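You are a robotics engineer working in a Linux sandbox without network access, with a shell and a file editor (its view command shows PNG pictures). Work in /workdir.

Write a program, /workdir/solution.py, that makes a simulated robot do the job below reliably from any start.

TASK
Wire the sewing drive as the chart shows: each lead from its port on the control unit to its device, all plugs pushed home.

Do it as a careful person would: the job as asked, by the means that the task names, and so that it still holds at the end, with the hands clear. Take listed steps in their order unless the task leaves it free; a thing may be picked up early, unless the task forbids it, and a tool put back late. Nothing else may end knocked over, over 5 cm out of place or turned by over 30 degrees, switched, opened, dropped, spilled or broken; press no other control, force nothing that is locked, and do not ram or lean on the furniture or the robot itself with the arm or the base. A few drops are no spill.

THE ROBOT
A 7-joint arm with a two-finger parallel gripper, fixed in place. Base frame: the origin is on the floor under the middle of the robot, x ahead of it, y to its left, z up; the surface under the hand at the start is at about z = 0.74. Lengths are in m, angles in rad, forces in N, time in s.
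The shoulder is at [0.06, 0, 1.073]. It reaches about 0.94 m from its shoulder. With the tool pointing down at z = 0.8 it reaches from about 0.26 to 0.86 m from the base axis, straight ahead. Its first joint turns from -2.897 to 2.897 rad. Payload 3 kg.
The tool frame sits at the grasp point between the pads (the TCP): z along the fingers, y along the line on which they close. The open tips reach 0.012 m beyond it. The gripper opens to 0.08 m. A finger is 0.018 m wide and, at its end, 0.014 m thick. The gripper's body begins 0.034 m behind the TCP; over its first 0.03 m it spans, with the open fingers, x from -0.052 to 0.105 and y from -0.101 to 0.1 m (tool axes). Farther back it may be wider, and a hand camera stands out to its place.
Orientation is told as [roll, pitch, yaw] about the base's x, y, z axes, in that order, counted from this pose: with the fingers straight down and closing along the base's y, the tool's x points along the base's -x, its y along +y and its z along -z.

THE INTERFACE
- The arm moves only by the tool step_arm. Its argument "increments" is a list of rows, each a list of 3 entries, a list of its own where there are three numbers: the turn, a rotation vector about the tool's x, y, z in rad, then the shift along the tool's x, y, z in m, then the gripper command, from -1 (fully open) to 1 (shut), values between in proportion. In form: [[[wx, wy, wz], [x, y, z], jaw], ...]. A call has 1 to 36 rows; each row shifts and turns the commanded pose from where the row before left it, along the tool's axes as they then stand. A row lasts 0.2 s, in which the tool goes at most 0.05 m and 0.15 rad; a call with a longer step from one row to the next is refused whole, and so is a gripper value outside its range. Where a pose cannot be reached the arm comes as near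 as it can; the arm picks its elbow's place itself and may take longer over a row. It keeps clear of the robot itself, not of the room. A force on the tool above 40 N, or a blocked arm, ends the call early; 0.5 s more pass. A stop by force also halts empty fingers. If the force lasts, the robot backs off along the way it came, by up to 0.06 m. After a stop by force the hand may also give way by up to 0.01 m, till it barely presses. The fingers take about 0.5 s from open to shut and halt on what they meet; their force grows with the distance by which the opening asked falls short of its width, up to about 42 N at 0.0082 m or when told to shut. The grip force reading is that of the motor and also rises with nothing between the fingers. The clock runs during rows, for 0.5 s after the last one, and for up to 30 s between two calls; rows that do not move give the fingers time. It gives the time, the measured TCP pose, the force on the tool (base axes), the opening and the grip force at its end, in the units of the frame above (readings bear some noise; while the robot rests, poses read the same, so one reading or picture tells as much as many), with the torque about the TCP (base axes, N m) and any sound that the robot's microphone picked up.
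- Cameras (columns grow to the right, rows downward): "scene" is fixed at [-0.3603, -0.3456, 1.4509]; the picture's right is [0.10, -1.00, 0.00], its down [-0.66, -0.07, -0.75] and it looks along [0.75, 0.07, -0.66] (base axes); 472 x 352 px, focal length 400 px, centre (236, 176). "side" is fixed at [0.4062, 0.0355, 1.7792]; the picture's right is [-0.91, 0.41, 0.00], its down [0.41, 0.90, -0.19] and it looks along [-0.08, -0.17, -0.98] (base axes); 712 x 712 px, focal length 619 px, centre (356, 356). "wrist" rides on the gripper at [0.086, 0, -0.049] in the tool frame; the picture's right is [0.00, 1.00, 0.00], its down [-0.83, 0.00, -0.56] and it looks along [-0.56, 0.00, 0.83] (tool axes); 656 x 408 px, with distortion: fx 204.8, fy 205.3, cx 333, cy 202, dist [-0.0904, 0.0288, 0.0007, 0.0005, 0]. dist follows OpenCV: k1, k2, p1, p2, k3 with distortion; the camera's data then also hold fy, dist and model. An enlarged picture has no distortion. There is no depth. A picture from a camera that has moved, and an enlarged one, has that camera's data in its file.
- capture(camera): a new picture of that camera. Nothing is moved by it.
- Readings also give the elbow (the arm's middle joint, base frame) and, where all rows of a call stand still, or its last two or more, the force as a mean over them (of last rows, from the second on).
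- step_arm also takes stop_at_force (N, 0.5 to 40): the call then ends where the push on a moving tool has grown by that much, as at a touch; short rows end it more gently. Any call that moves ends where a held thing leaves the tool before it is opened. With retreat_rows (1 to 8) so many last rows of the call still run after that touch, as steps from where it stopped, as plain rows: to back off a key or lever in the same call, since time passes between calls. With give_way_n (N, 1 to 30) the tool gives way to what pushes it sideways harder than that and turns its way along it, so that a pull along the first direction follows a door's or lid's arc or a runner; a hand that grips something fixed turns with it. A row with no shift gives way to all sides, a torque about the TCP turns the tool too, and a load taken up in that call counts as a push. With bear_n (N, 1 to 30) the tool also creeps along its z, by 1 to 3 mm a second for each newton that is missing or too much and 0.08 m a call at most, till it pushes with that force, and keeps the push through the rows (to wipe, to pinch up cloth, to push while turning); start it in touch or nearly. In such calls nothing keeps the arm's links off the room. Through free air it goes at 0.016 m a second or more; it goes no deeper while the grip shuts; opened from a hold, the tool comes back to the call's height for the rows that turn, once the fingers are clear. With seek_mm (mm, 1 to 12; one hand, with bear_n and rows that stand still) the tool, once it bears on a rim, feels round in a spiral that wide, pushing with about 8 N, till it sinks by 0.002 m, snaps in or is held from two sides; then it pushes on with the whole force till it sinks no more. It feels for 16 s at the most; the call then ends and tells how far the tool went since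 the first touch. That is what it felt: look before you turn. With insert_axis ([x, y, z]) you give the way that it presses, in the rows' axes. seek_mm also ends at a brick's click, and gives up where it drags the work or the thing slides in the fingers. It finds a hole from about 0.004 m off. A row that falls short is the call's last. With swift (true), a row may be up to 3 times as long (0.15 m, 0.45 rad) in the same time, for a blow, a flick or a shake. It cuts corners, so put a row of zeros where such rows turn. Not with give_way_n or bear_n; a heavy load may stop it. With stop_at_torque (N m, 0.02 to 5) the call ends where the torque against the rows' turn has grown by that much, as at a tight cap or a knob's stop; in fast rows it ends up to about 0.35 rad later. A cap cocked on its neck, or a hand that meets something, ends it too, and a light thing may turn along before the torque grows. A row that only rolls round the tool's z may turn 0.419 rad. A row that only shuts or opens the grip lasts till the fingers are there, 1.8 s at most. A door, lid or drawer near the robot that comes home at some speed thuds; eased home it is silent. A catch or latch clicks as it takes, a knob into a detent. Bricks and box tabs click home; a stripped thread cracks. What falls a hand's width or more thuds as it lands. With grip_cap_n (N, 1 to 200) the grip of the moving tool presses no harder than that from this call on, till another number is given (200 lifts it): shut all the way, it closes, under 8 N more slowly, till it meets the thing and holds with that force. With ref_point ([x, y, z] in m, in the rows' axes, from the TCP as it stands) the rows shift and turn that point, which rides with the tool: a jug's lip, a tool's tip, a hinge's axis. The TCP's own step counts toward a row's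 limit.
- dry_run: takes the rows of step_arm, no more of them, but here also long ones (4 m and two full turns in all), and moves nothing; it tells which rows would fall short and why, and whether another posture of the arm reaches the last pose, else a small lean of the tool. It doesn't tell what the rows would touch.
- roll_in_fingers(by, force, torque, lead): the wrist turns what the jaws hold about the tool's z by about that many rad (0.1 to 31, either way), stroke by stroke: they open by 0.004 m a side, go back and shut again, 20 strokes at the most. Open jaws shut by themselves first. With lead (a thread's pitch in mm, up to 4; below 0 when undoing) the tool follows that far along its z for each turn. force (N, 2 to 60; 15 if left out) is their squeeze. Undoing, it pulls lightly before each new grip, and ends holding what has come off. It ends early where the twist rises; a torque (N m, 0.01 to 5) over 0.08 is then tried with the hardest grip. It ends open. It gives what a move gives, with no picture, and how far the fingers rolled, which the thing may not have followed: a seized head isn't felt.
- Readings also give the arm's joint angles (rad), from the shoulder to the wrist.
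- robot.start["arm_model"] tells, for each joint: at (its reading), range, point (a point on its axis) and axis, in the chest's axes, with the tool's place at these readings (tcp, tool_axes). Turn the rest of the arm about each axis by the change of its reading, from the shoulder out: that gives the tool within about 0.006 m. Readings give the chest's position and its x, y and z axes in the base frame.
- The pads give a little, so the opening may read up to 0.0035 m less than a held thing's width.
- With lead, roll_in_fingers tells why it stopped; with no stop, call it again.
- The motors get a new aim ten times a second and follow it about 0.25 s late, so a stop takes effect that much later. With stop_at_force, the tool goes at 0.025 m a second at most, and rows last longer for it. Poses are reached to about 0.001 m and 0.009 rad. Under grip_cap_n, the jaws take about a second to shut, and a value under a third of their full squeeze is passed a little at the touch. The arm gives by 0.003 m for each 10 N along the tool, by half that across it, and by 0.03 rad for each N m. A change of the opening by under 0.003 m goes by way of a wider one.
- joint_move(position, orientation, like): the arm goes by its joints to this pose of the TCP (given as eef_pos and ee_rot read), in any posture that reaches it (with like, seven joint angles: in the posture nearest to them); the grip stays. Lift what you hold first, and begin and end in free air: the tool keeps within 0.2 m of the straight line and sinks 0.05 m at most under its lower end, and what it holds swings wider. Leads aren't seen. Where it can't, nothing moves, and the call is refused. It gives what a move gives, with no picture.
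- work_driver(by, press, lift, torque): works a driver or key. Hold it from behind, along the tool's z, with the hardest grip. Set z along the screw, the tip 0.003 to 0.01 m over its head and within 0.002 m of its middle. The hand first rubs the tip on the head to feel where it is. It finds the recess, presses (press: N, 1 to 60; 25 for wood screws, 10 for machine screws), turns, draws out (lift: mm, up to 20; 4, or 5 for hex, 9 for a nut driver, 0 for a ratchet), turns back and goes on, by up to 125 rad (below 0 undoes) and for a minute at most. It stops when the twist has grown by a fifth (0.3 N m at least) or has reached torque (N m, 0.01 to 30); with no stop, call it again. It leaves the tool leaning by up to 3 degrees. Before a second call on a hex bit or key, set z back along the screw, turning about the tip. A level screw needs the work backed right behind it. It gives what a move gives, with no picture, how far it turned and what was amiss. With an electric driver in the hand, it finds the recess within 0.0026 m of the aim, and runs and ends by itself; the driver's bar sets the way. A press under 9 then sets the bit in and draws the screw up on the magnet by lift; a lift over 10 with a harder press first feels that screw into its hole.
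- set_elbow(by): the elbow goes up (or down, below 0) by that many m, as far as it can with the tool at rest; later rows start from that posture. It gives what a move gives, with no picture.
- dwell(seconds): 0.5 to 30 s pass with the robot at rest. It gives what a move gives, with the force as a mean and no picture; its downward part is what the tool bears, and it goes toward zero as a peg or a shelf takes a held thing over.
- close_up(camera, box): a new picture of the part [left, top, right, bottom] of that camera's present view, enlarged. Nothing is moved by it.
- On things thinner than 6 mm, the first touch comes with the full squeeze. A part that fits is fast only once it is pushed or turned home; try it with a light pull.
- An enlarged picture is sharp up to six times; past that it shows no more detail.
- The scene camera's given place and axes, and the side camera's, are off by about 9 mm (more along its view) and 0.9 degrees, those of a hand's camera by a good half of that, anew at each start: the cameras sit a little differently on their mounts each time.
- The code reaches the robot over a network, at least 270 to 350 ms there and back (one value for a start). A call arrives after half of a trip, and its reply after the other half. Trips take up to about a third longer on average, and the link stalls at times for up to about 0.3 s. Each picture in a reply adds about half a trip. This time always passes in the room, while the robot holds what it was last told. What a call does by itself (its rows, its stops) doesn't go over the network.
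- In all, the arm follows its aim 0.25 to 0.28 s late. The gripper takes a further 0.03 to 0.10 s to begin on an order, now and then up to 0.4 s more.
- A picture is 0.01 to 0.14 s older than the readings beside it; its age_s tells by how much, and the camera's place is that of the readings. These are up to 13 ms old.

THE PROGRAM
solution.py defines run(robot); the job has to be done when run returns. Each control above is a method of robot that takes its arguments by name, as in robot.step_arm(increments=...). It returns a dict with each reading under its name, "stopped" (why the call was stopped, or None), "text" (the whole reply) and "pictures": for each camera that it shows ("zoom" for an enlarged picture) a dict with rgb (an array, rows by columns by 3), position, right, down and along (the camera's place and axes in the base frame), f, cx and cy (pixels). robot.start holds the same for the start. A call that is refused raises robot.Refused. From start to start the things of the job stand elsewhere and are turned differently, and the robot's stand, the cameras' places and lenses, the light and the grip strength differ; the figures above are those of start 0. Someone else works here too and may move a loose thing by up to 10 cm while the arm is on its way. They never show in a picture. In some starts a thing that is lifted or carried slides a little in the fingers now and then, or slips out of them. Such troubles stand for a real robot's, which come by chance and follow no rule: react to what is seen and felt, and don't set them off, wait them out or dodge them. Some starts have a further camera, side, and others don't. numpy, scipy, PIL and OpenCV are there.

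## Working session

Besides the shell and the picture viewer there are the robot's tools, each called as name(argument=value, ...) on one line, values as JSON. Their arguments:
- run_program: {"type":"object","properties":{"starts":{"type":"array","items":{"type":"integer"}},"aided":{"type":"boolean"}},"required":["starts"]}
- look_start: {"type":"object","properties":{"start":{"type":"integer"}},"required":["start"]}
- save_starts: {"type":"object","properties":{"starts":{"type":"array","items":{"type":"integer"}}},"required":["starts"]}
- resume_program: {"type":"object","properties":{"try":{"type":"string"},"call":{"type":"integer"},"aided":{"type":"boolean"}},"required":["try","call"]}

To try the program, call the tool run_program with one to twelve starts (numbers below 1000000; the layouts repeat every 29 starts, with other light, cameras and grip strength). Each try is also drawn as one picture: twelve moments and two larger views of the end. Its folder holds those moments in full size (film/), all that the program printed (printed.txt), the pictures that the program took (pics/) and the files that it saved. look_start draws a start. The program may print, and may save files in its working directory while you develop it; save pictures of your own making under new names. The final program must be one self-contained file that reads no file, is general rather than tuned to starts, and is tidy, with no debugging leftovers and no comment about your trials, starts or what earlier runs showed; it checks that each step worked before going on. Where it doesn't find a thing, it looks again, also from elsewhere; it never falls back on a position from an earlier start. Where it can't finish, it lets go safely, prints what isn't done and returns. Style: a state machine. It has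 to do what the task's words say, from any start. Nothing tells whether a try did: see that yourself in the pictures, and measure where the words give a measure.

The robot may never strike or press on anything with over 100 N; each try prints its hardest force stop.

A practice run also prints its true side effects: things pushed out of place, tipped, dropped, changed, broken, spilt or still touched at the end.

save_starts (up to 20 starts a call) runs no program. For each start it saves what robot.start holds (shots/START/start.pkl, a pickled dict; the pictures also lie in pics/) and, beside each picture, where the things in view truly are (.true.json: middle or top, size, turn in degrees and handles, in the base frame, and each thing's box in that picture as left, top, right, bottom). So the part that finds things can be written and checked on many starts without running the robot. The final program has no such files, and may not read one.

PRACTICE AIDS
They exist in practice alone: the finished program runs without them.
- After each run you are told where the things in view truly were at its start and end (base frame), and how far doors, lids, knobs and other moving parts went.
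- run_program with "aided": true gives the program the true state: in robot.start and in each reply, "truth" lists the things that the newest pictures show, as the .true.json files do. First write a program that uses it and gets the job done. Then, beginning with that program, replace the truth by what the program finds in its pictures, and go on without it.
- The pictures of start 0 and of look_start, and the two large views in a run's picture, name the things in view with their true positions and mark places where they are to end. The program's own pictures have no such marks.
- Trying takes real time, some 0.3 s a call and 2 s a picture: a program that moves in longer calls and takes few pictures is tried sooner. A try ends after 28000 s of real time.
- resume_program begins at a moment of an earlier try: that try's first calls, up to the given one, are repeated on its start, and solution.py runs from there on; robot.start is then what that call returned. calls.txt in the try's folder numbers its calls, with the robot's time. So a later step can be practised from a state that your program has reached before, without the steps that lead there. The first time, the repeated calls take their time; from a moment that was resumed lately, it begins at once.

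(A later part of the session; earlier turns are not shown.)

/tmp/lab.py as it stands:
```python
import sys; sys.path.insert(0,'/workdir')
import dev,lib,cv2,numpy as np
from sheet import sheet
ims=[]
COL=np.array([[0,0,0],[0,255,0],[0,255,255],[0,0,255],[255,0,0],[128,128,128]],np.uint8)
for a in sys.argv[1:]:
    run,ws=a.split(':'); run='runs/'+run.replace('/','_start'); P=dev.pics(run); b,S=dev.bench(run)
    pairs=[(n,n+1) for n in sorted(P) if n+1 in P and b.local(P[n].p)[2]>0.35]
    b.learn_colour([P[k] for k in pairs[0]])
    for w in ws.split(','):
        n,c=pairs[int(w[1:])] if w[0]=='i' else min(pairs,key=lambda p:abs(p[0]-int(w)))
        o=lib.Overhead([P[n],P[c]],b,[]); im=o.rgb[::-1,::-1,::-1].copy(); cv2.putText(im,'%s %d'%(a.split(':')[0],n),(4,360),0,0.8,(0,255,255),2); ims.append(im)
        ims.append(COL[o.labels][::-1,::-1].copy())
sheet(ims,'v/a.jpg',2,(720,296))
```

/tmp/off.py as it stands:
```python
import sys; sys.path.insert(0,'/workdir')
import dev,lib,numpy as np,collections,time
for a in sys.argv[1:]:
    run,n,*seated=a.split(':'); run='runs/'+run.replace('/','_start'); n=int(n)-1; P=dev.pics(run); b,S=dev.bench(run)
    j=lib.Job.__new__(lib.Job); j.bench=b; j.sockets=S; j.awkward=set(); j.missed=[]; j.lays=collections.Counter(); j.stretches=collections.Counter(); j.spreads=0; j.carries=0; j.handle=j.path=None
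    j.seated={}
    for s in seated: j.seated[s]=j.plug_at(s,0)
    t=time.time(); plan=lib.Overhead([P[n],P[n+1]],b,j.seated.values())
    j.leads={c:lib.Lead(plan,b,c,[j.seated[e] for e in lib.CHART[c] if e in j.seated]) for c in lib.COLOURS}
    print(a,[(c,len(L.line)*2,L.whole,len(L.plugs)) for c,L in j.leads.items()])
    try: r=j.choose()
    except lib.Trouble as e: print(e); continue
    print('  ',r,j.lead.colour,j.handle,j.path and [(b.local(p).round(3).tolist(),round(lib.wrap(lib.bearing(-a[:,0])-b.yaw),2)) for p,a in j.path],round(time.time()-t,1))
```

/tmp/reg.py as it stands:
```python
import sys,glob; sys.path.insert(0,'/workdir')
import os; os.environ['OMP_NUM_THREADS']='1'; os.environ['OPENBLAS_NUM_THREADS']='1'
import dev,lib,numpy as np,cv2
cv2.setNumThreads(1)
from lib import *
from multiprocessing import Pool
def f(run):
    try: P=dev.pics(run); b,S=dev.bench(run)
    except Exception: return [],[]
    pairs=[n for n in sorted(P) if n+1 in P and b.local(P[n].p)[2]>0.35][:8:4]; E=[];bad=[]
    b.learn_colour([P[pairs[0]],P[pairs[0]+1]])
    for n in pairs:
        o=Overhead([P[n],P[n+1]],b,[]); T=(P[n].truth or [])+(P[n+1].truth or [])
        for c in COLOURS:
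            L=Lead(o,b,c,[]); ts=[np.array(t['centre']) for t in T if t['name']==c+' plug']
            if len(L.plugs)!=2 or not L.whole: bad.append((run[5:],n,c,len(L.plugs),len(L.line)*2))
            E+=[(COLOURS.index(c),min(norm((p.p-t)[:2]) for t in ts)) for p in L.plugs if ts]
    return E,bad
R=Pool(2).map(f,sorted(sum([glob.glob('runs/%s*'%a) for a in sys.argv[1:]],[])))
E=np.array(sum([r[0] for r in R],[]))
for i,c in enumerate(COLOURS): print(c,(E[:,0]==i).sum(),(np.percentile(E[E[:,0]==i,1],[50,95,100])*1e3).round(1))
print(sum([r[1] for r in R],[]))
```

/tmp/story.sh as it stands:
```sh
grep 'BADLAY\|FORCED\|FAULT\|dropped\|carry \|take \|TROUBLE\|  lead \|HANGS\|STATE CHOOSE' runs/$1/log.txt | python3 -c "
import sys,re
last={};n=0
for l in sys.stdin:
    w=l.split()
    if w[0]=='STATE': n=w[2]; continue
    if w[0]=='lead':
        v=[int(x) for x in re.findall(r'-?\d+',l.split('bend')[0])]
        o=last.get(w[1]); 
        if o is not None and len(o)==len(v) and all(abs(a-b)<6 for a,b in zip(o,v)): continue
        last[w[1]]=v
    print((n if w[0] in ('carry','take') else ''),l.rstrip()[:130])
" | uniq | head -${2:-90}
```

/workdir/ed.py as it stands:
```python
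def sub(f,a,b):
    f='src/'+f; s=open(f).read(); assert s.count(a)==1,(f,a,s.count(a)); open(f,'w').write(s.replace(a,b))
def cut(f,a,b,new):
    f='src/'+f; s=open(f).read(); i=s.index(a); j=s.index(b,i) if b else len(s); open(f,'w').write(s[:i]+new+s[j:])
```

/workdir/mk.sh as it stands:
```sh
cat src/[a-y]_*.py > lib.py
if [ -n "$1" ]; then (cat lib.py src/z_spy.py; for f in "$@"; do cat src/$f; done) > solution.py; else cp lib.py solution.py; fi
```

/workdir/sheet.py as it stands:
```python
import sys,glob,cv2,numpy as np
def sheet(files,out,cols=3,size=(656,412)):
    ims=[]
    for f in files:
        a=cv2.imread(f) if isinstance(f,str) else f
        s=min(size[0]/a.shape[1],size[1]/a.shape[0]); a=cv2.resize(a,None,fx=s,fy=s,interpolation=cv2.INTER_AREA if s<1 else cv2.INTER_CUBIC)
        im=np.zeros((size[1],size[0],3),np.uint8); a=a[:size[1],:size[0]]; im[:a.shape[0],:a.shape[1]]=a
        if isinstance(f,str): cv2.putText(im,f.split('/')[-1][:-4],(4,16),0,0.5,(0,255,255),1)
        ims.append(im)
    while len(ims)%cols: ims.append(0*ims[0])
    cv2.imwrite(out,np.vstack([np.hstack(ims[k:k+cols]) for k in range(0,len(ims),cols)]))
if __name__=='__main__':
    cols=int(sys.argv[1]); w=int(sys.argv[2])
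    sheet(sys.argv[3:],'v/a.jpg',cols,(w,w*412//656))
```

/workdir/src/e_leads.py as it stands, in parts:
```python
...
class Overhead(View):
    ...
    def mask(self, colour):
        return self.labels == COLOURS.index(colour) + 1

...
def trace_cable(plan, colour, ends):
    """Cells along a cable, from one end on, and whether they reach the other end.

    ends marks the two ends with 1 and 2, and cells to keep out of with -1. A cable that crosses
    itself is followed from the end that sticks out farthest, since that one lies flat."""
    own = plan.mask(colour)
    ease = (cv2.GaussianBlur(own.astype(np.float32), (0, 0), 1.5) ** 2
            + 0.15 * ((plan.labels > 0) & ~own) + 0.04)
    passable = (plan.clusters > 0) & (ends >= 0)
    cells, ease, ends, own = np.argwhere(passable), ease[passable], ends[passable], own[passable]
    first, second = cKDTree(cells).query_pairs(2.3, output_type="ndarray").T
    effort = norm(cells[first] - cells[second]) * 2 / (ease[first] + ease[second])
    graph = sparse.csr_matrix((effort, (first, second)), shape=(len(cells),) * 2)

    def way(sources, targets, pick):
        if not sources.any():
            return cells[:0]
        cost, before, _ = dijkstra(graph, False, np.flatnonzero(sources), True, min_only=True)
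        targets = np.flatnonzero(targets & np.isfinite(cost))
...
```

run_program(starts=[100,101,102,104,105,106,107,108], aided=true)

```text
start 100: the program ran to its end; ended at 402 s after 164 calls; force stops 0; side effects: none; picture: runs/031_start100/film.png
truly, at the start (base frame, m): green lead middle [0.282, 0.208, 0.744]; green plug middle [0.292, 0.321, 0.748], turned -40.0 degrees; green plug middle [0.391, 0.237, 0.748], turned -40.0 degrees; yellow lead middle [0.073, 0.359, 0.743]; yellow plug middle [0.067, 0.47, 0.748], turned -33.0 degrees; yellow plug middle [0.177, 0.4, 0.748], turned -33.0 degrees; red lead middle [0.445, 0.113, 0.743]; red plug middle [0.453, 0.226, 0.748], turned -39.0 degrees; red plug middle [0.554, 0.144, 0.748], turned -39.0 degrees; blue lead middle [0.225, 0.258, 0.743]; blue plug middle [0.233, 0.369, 0.748], turned -40.0 degrees; blue plug middle [0.333, 0.286, 0.748], turned -40.0 degrees; pink footbed middle [0.657, -0.014, 0.762], turned -45.0 degrees; cork midsole middle [0.721, -0.078, 0.766], turned -45.0 degrees; sole board middle [0.721, -0.078, 0.75], turned -45.0 degrees; heel strap middle [0.767, 0.074, 0.771], turned -45.0 degrees
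truly, at the end (base frame, m): green lead middle [0.115, 0.409, 0.743]; green plug middle [0.157, 0.496, 0.748], turned -67.0 degrees; green plug middle [0.143, 0.457, 0.748], turned 33.0 degrees; yellow lead middle [0.37, 0.155, 0.743]; yellow plug middle [0.402, 0.25, 0.748], turned -55.0 degrees; yellow plug middle [0.469, 0.188, 0.748], turned -37.0 degrees; red lead middle [0.24, 0.281, 0.743]; red plug middle [0.271, 0.371, 0.748], turned -64.0 degrees; red plug middle [0.332, 0.322, 0.748], turned -25.0 degrees; blue lead middle [0.477, 0.049, 0.743]; blue plug middle [0.494, 0.144, 0.748], turned -67.0 degrees; blue plug middle [0.596, 0.064, 0.748], turned -47.0 degrees
READY 7
END 0 0 164

start 101: the program ran to its end; ended at 436 s after 182 calls; force stops 0; side effects: none; picture: runs/031_start101/film.png
truly, at the start (base frame, m): green lead middle [0.337, 0.153, 0.743]; green plug middle [0.299, 0.26, 0.748], turned -16.0 degrees; green plug middle [0.425, 0.225, 0.748], turned -16.0 degrees; yellow lead middle [0.074, 0.417, 0.743]; yellow plug middle [0.056, 0.528, 0.748], turned -26.0 degrees; yellow plug middle [0.172, 0.47, 0.748], turned -26.0 degrees; red lead middle [0.406, 0.048, 0.743]; red plug middle [0.432, 0.158, 0.748], turned -48.0 degrees; red plug middle [0.519, 0.061, 0.748], turned -48.0 degrees; blue lead middle [0.244, 0.29, 0.743]; blue plug middle [0.232, 0.389, 0.748], turned -21.0 degrees; blue plug middle [0.353, 0.342, 0.748], turned -21.0 degrees; heel strap middle [0.732, 0.109, 0.771], turned -45.0 degrees; pink footbed middle [0.622, 0.021, 0.762], turned -45.0 degrees; wiring chart middle [0.595, 0.542, 0.873], turned -61.0 degrees; cork midsole middle [0.686, -0.043, 0.766], turned -45.0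 degrees
truly, at the end (base frame, m): green lead middle [0.084, 0.436, 0.743]; green plug middle [0.108, 0.527, 0.748], turned -77.0 degrees; green plug middle [0.193, 0.454, 0.748], turned -31.0 degrees; yellow lead middle [0.334, 0.187, 0.743]; yellow plug middle [0.371, 0.284, 0.748], turned -55.0 degrees; yellow plug middle [0.429, 0.218, 0.748], turned -35.0 degrees; red lead middle [0.204, 0.315, 0.743]; red plug middle [0.254, 0.39, 0.748], turned -83.0 degrees; red plug middle [0.274, 0.353, 0.748], turned -2.0 degrees; blue lead middle [0.444, 0.084, 0.743]; blue plug middle [0.485, 0.17, 0.748], turned -49.0 degrees; blue plug middle [0.54, 0.115, 0.748], turned -21.0 degrees
READY 8
END 0 0 182

start 102: the program ran to its end; ended at 356 s after 142 calls; force stops 0; side effects: none; picture: runs/031_start102/film.png
truly, at the start (base frame, m): green lead middle [0.317, 0.207, 0.744]; green plug middle [0.341, 0.319, 0.748], turned -45.0 degrees; green plug middle [0.428, 0.222, 0.748], turned -48.0 degrees; yellow lead middle [0.139, 0.401, 0.743]; yellow plug middle [0.132, 0.513, 0.748], turned -32.0 degrees; yellow plug middle [0.242, 0.443, 0.748], turned -32.0 degrees; red lead middle [0.503, -0.024, 0.743]; red plug middle [0.53, 0.085, 0.748], turned -49.0 degrees; red plug middle [0.615, -0.013, 0.748], turned -49.0 degrees; blue lead middle [0.297, 0.262, 0.743]; blue plug middle [0.301, 0.374, 0.748], turned -37.0 degrees; blue plug middle [0.404, 0.295, 0.748], turned -37.0 degrees; wiring chart middle [0.597, 0.526, 0.873], turned -49.0 degrees; pink footbed middle [0.693, -0.049, 0.762], turned -45.0 degrees
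truly, at the end (base frame, m): green lead middle [0.155, 0.373, 0.744]; green plug middle [0.202, 0.441, 0.748], turned -88.0 degrees; green plug middle [0.231, 0.415, 0.748], turned -10.0 degrees; yellow lead middle [0.408, 0.118, 0.743]; yellow plug middle [0.444, 0.21, 0.748], turned -58.0 degrees; yellow plug middle [0.505, 0.151, 0.748], turned -37.0 degrees; red lead middle [0.274, 0.247, 0.743]; red plug middle [0.311, 0.341, 0.748], turned -55.0 degrees; red plug middle [0.368, 0.287, 0.748], turned -33.0 degrees; blue lead middle [0.508, 0.015, 0.743]; blue plug middle [0.537, 0.112, 0.748], turned -51.0 degrees; blue plug middle [0.603, 0.053, 0.748], turned -34.0 degrees; wiring chart middle [0.597, 0.526, 0.873], turned -49.0 degrees
READY 6
END 0 0 142

start 104: the program ran to its end; ended at 419 s after 164 calls; force stops 0; side effects: none; picture: runs/031_start104/film.png
truly, at the start (base frame, m): green lead middle [0.397, 0.226, 0.743]; green plug middle [0.443, 0.329, 0.748], turned -59.0 degrees; green plug middle [0.51, 0.218, 0.748], turned -59.0 degrees; yellow lead middle [0.192, 0.369, 0.744]; yellow plug middle [0.22, 0.475, 0.748], turned -48.0 degrees; yellow plug middle [0.305, 0.379, 0.748], turned -52.0 degrees; red lead middle [0.523, 0.019, 0.743]; red plug middle [0.48, 0.123, 0.748], turned -13.0 degrees; red plug middle [0.607, 0.095, 0.748], turned -13.0 degrees; blue lead middle [0.262, 0.325, 0.743]; blue plug middle [0.278, 0.435, 0.748], turned -43.0 degrees; blue plug middle [0.371, 0.345, 0.748], turned -45.0 degrees
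truly, at the end (base frame, m): green lead middle [0.143, 0.439, 0.746]; green plug middle [0.18, 0.496, 0.751], turned -107.0 degrees; green plug middle [0.219, 0.475, 0.749], turned -2.0 degrees; yellow lead middle [0.407, 0.19, 0.743]; yellow plug middle [0.433, 0.291, 0.748], turned -51.0 degrees; yellow plug middle [0.509, 0.219, 0.748], turned -38.0 degrees; red lead middle [0.278, 0.32, 0.743]; red plug middle [0.32, 0.411, 0.748], turned -59.0 degrees; red plug middle [0.376, 0.353, 0.748], turned -38.0 degrees; blue lead middle [0.509, 0.087, 0.743]; blue plug middle [0.542, 0.183, 0.748], turned -52.0 degrees; blue plug middle [0.604, 0.122, 0.748], turned -35.0 degrees
READY 7
END 0 0 164

start 105: the program ran to its end; ended at 408 s after 163 calls; force stops 0; side effects: none; picture: runs/031_start105/film.png
truly, at the start (base frame, m): green lead middle [0.406, 0.155, 0.743]; green plug middle [0.437, 0.264, 0.748], turned -51.0 degrees; green plug middle [0.519, 0.163, 0.748], turned -51.0 degrees; yellow lead middle [0.238, 0.287, 0.744]; yellow plug middle [0.255, 0.397, 0.748], turned -44.0 degrees; yellow plug middle [0.348, 0.306, 0.748], turned -45.0 degrees; red lead middle [0.551, -0.004, 0.743]; red plug middle [0.558, 0.108, 0.748], turned -39.0 degrees; red plug middle [0.66, 0.027, 0.748], turned -39.0 degrees; blue lead middle [0.316, 0.293, 0.743]; blue plug middle [0.32, 0.405, 0.748], turned -38.0 degrees; blue plug middle [0.423, 0.325, 0.748], turned -38.0 degrees; wiring chart middle [0.739, 0.442, 0.873], turned -45.0 degrees
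truly, at the end (base frame, m): green lead middle [0.186, 0.411, 0.743]; green plug middle [0.234, 0.49, 0.748], turned -80.0 degrees; green plug middle [0.263, 0.447, 0.748], turned -11.0 degrees; yellow lead middle [0.446, 0.157, 0.743]; yellow plug middle [0.478, 0.243, 0.748], turned -61.0 degrees; yellow plug middle [0.55, 0.192, 0.748], turned -43.0 degrees; red lead middle [0.312, 0.285, 0.743]; red plug middle [0.351, 0.379, 0.748], turned -56.0 degrees; red plug middle [0.406, 0.32, 0.748], turned -35.0 degrees; blue lead middle [0.546, 0.05, 0.743]; blue plug middle [0.579, 0.145, 0.748], turned -56.0 degrees; blue plug middle [0.647, 0.078, 0.748], turned -39.0 degrees
READY 7
END 0 0 163

start 106: the program ran to its end; ended at 349 s after 143 calls; force stops 0; side effects: none; picture: runs/031_start106/film.png
truly, at the start (base frame, m): green lead middle [0.393, 0.135, 0.743]; green plug middle [0.356, 0.241, 0.748], turned -16.0 degrees; green plug middle [0.481, 0.206, 0.748], turned -16.0 degrees; yellow lead middle [0.112, 0.445, 0.743]; yellow plug middle [0.141, 0.553, 0.748], turned -51.0 degrees; yellow plug middle [0.224, 0.453, 0.748], turned -51.0 degrees; red lead middle [0.493, -0.012, 0.743]; red plug middle [0.493, 0.101, 0.748], turned -35.0 degrees; red plug middle [0.599, 0.026, 0.748], turned -35.0 degrees; blue lead middle [0.219, 0.331, 0.743]; blue plug middle [0.267, 0.432, 0.748], turned -61.0 degrees; blue plug middle [0.33, 0.318, 0.748], turned -61.0 degrees; pink footbed middle [0.657, -0.014, 0.762], turned -45.0 degrees
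truly, at the end (base frame, m): green lead middle [0.118, 0.41, 0.743]; green plug middle [0.162, 0.491, 0.748], turned -70.0 degrees; green plug middle [0.193, 0.459, 0.748], turned -15.0 degrees; yellow lead middle [0.37, 0.155, 0.743]; yellow plug middle [0.401, 0.251, 0.748], turned -53.0 degrees; yellow plug middle [0.469, 0.189, 0.748], turned -37.0 degrees; red lead middle [0.231, 0.297, 0.743]; red plug middle [0.222, 0.417, 0.748], turned -46.0 degrees; red plug middle [0.355, 0.302, 0.748], turned -41.0 degrees; blue lead middle [0.474, 0.052, 0.743]; blue plug middle [0.503, 0.149, 0.748], turned -51.0 degrees; blue plug middle [0.569, 0.089, 0.748], turned -35.0 degrees
READY 6
END 0 0 143

start 107: the program ran to its end; ended at 348 s after 146 calls; force stops 0; side effects: none; picture: runs/031_start107/film.png
truly, at the start (base frame, m): green lead middle [0.302, 0.25, 0.743]; green plug middle [0.386, 0.317, 0.748], turned -87.0 degrees; green plug middle [0.401, 0.213, 0.748], turned -74.0 degrees; yellow lead middle [0.117, 0.511, 0.743]; yellow plug middle [0.125, 0.622, 0.748], turned -40.0 degrees; yellow plug middle [0.225, 0.538, 0.748], turned -40.0 degrees; red lead middle [0.457, 0.119, 0.743]; red plug middle [0.521, 0.212, 0.748], turned -70.0 degrees; red plug middle [0.566, 0.09, 0.748], turned -70.0 degrees; blue lead middle [0.252, 0.363, 0.743]; blue plug middle [0.247, 0.472, 0.748], turned -36.0 degrees; blue plug middle [0.358, 0.404, 0.748], turned -34.0 degrees; pink footbed middle [0.657, 0.057, 0.762], turned -45.0 degrees
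truly, at the end (base frame, m): green lead middle [0.115, 0.484, 0.743]; green plug middle [0.153, 0.57, 0.748], turned -66.0 degrees; green plug middle [0.171, 0.539, 0.748], turned 5.0 degrees; yellow lead middle [0.372, 0.228, 0.743]; yellow plug middle [0.405, 0.328, 0.748], turned -51.0 degrees; yellow plug middle [0.47, 0.257, 0.748], turned -38.0 degrees; red lead middle [0.237, 0.353, 0.743]; red plug middle [0.281, 0.427, 0.748], turned -84.0 degrees; red plug middle [0.321, 0.391, 0.748], turned -16.0 degrees; blue lead middle [0.475, 0.122, 0.743]; blue plug middle [0.51, 0.216, 0.748], turned -55.0 degrees; blue plug middle [0.571, 0.155, 0.748], turned -37.0 degrees
READY 6
END 0 0 146

start 108: the program ran to its end; ended at 499 s after 203 calls; force stops 0; side effects: none; picture: runs/031_start108/film.png
truly, at the start (base frame, m): green lead middle [0.275, -0.149, 0.745]; green plug middle [0.348, -0.242, 0.748], turned -173.0 degrees; green plug middle [0.222, -0.24, 0.748], turned -169.0 degrees; yellow lead middle [0.394, -0.05, 0.743]; yellow plug middle [0.497, -0.009, 0.748], turned -104.0 degrees; yellow plug middle [0.466, -0.135, 0.748], turned -104.0 degrees; red lead middle [0.081, -0.267, 0.742]; red plug middle [0.17, -0.336, 0.748], turned -163.0 degrees; red plug middle [0.046, -0.375, 0.748], turned -163.0 degrees; blue lead middle [0.277, -0.163, 0.743]; blue plug middle [0.39, -0.169, 0.748], turned -131.0 degrees; blue plug middle [0.299, -0.274, 0.748], turned -131.0 degrees; pink footbed middle [-0.014, -0.587, 0.762], turned -135.0 degrees; heel strap middle [0.074, -0.696, 0.771], turned -135.0 degrees; cork midsole middle [-0.078, -0.651, 0.766], turned -135.0 degrees; sole board middle [-0.078, -0.651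, 0.75], turned -135.0 degrees
truly, at the end (base frame, m): green lead middle [0.406, -0.05, 0.743]; green plug middle [0.469, -0.097, 0.748], turned -175.0 degrees; green plug middle [0.45, -0.133, 0.748], turned -111.0 degrees; yellow lead middle [0.154, -0.299, 0.743]; yellow plug middle [0.25, -0.332, 0.748], turned -146.0 degrees; yellow plug middle [0.184, -0.4, 0.748], turned -129.0 degrees; red lead middle [0.281, -0.164, 0.744]; red plug middle [0.364, -0.195, 0.748], turned -167.0 degrees; red plug middle [0.318, -0.262, 0.748], turned -115.0 degrees; blue lead middle [0.051, -0.402, 0.743]; blue plug middle [0.134, -0.439, 0.748], turned -155.0 degrees; blue plug middle [0.088, -0.496, 0.748], turned -123.0 degrees
READY 9
END 0 0 203
```

```bash
cd /workdir; for r in 100 101 104 108; do echo == $r; sh /tmp/story.sh 031_start$r 40 | tail -n +5 | grep -v 'yellow\|blue'; done; grep -h '  lead' runs/031_*/log.txt | grep -v 'len 2[789][0-9]' | uniq | head
```

```text
== 100
39     carry green [-0.199  0.216  0.025] handle [-0.22  -0.044] 137 s -0.044
     lead green [(-54, 327, 7), (-88, 214, 34)] bend [-201.0, 262.0] len 286 {}
 BADLAY green 58
58     carry green [-0.215  0.255  0.025] handle [-0.201  0.262] 74 s 0.0
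     lead green [(-79, 291, -21), (-115, 271, 79)] bend [-216.0, 251.0] len 284 {}
 BADLAY red 78
78     carry red [-0.215 -0.105  0.025] handle [-0.186 -0.189] 91 s 0.0
     lead red [(-86, -72, -26), (-76, -141, 17)] bend [-216.0, -103.0] len 286 {}
120     carry red [-0.215  0.08   0.025] handle [-0.216 -0.103] 89 s 0.0
     lead red [(-86, 122, -18), (-77, 43, 19)] bend [-216.0, 77.0] len 286 {}
== 101
 BADLAY green 40
40     carry green [-0.215  0.255  0.025] handle [-0.233 -0.154] 120 s -0.0
     lead green [(-73, 270, -35), (-112, 275, 71)] bend [-216.0, 257.0] len 276 {}
61     carry green [-0.166  0.2    0.025] handle [-0.17   0.205] -179 s -0.08
     lead green [(-127, 358, 16), (-77, 189, 10)] bend [-224.0, 246.0] len 286 {}
80     carry green [-0.2    0.292  0.025] handle [-0.227  0.286] 84 s 0.041
     lead green [(-92, 298, -31), (-83, 184, 17)] bend [-213.0, 249.0] len 284 {}
 BADLAY red 119
119     carry red [-0.215  0.4    0.025] handle [-0.262 -0.248] 80 s 0.001
     lead red [(-91, 393, -54), (-127, 394, 81)] bend [-218.0, 394.0] len 286 {}
160     carry red [-0.215  0.081  0.025] handle [-0.218  0.394] 85 s 0.001
     lead red [(-85, 98, -37), (-97, 55, 42)] bend [-219.0, 83.0] len 286 {}
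== 104
 BADLAY green 20
20     carry green [-0.215  0.329  0.025] handle [-0.193 -0.061] 77 s -0.001
     lead green [(-129, 349, -77), (-102, 338, 68)] bend [-218.0, 325.0] len 276 {}
     lead green [(-128, 344, -94), (-101, 338, 66)] bend [-218.0, 330.0] len 280 {}
 BADLAY green 64
64     carry green [-0.215  0.255  0.025] handle [-0.218  0.33 ] 94 s -0.0
     lead green [(-121, 273, -77), (-94, 249, 55)] bend [-217.0, 255.0] len 276 {}
83     carry green [-0.215  0.255  0.025] handle [-0.217  0.255] 97 s -0.0
     lead green [(-112, 276, -64), (-99, 230, 44)] bend [-222.0, 261.0] len 286 {}
101     carry red [-0.215  0.399  0.025] handle [-0.241 -0.33 ] 118 s -0.0
     lead red [(-76, 442, -8), (-76, 357, 9)] bend [-217.0, 400.0] len 286 {}
142     carry red [-0.215  0.08   0.025] handle [-0.217  0.4  ] 89 s 0.0
     lead red [(-73, 115, -13), (-74, 33, 6)] bend [-215.0, 81.0] len 288 {}
== 108
41     carry red [-0.146  0.4    0.025] handle [-0.195 -0.084] -26 s 0.101
     lead red [(-77, 414, 9), (-134, 183, -44)] bend [-207.0, 325.0] len 286 {}
 BADLAY red 62
62     carry red [-0.215  0.4    0.025] handle [-0.207  0.325] 67 s 0.001
     lead red [(-92, 418, -39), (-82, 380, 37)] bend [-214.0, 396.0] len 286 {}
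103     carry green [-0.152  0.31   0.025] handle [-0.135  0.124] -30 s 0.095
     lead green [(-77, 327, 8), (-110, 117, -30)] bend [-209.0, 241.0] len 284 {}
 BADLAY green 122
122     carry green [-0.215  0.255  0.025] handle [-0.209  0.241] 77 s -0.0
     lead green [(-90, 264, -40), (-77, 224, 25)] bend [-215.0, 251.0] len 284 {}
161     carry red [-0.215  0.081  0.025] handle [-0.214  0.396] 91 s 0.001
     lead red [(-95, 121, -32), (-80, 39, 19)] bend [-217.0, 82.0] len 286 {}
    lead blue [(-100, 112, 25), (-47, -8, 20)] bend [-116.0, -17.0] len 44 {}
    lead blue [(-100, 112, 25), (-47, -8, 21)] bend [-115.0, -17.0] len 42 {}
    lead red [(-86, 422, -42), (-131, 439, 91)] bend [-216.0, 401.0] len 266 {}
    lead red [(-86, 421, -41), (-131, 439, 91)] bend [-216.0, 400.0] len 266 {}
```

```bash
cd /workdir; grep -c 'len 4[24]' runs/031_*/log.txt; sh /tmp/story.sh 031_start101 12; python3 /tmp/lab.py 031/101:i0,i2 031/104:i4
```

```text
runs/031_start100/log.txt:0
runs/031_start101/log.txt:2
runs/031_start102/log.txt:0
runs/031_start104/log.txt:0
runs/031_start105/log.txt:0
runs/031_start106/log.txt:0
runs/031_start107/log.txt:0
runs/031_start108/log.txt:0
     lead green [(-146, -30, 32), (-83, -143, 28)] bend [-233.0, -153.0] len 282 {}
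     lead yellow [(-126, 333, 20), (-85, 211, 20)] bend [-236.0, 227.0] len 286 {}
     lead red [(-124, -194, -3), (-132, -323, -3)] bend [-262.0, -250.0] len 286 {}
     lead blue [(-100, 112, 25), (-47, -8, 20)] bend [-116.0, -17.0] len 44 {}
20     carry yellow [-0.215  0.4    0.025] handle [-0.236  0.227] 101 s 0.0
     lead yellow [(-77, 450, -7), (-76, 355, 10)] bend [-217.0, 399.0] len 284 {}
 BADLAY green 40
40     carry green [-0.215  0.255  0.025] handle [-0.233 -0.154] 120 s -0.0
     lead green [(-73, 270, -35), (-112, 275, 71)] bend [-216.0, 257.0] len 276 {}
61     carry green [-0.166  0.2    0.025] handle [-0.17   0.205] -179 s -0.08
     lead green [(-127, 358, 16), (-77, 189, 10)] bend [-224.0, 246.0] len 286 {}
80     carry green [-0.2    0.292  0.025] handle [-0.227  0.286] 84 s 0.041
```

View /workdir/v/a.jpg

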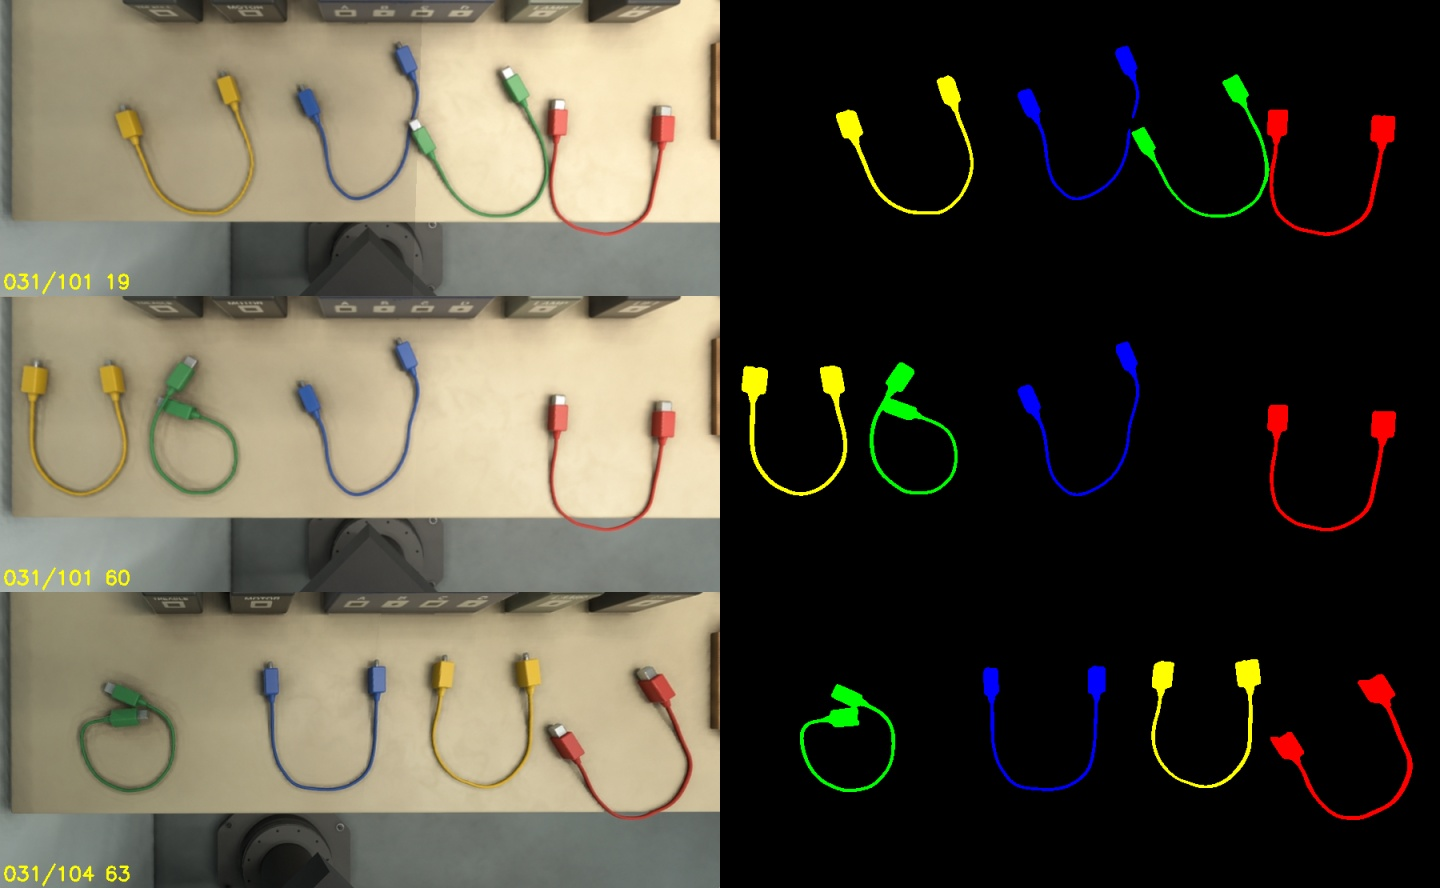

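```bash
cd /workdir; cat > /tmp/e16.py <<'E'
from ed import *
sub('e_leads.py','''    own = plan.mask(colour)
    ease = (cv2.GaussianBlur(own.astype(np.float32), (0, 0), 1.5) ** 2
            + 0.15 * ((plan.labels > 0) & ~own) + 0.04)
    passable = (plan.clusters > 0) & (ends >= 0)
''','''    own = plan.mask(colour)
    others = ((plan.labels > 0) & ~own).astype(np.uint8)
    ease = cv2.GaussianBlur(own.astype(np.float32), (0, 0), 1.5) ** 2 + 0.15 * others + 0.04
    under_tips = cv2.dilate(cv2.erode(others, np.ones((11, 11))), np.ones((37, 37)))
    passable = ((plan.clusters > 0) | (under_tips > 0)) & (ends >= 0)
''')
E
PYTHONPATH=. python3 /tmp/e16.py; sh mk.sh z_dev5.py; python3 /tmp/off.py 031/101:20 031/104:64 2>&1 | cut -c1-200; python3 /tmp/reg.py 021 025 031
```

```text
031/101:20 [('green', 282, True, 2), ('yellow', 286, True, 2), ('red', 286, True, 2), ('blue', 288, True, 2)]
   State.PINCH_CABLE yellow Handle(place=array([-0.23569453,  0.22654553]), yaw=1.7656035689957497, offset=np.float64(0.0001061011518055377)) [([-0.035, 0.4, 0.26], 1.57), ([-0.04, 0.4, 0.2], 1.57), (
031/104:64 [('green', 280, True, 2), ('yellow', 288, True, 2), ('red', 278, True, 2), ('blue', 286, True, 2)]
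   State.PINCH_CABLE green Handle(place=array([-0.21793776,  0.33020989]), yaw=1.6491123775765624, offset=np.float64(-0.00010885108565300561)) [([-0.035, 0.255, 0.26], 1.57), ([-0.04, 0.255, 0.2], 1.5
green 112 [1.4 3.1 4.5]
yellow 110 [1.7 3.1 3.4]
red 112 [1.7 3.6 7.6]
blue 110 [1.7 2.9 3.2]
[('025_start49', 81, 'yellow', 0, 0), ('025_start63', 19, 'blue', 1, 346), ('025_start63', 73, 'blue', 1, 312), ('031_start106', 100, 'red', 2, 266)]
```

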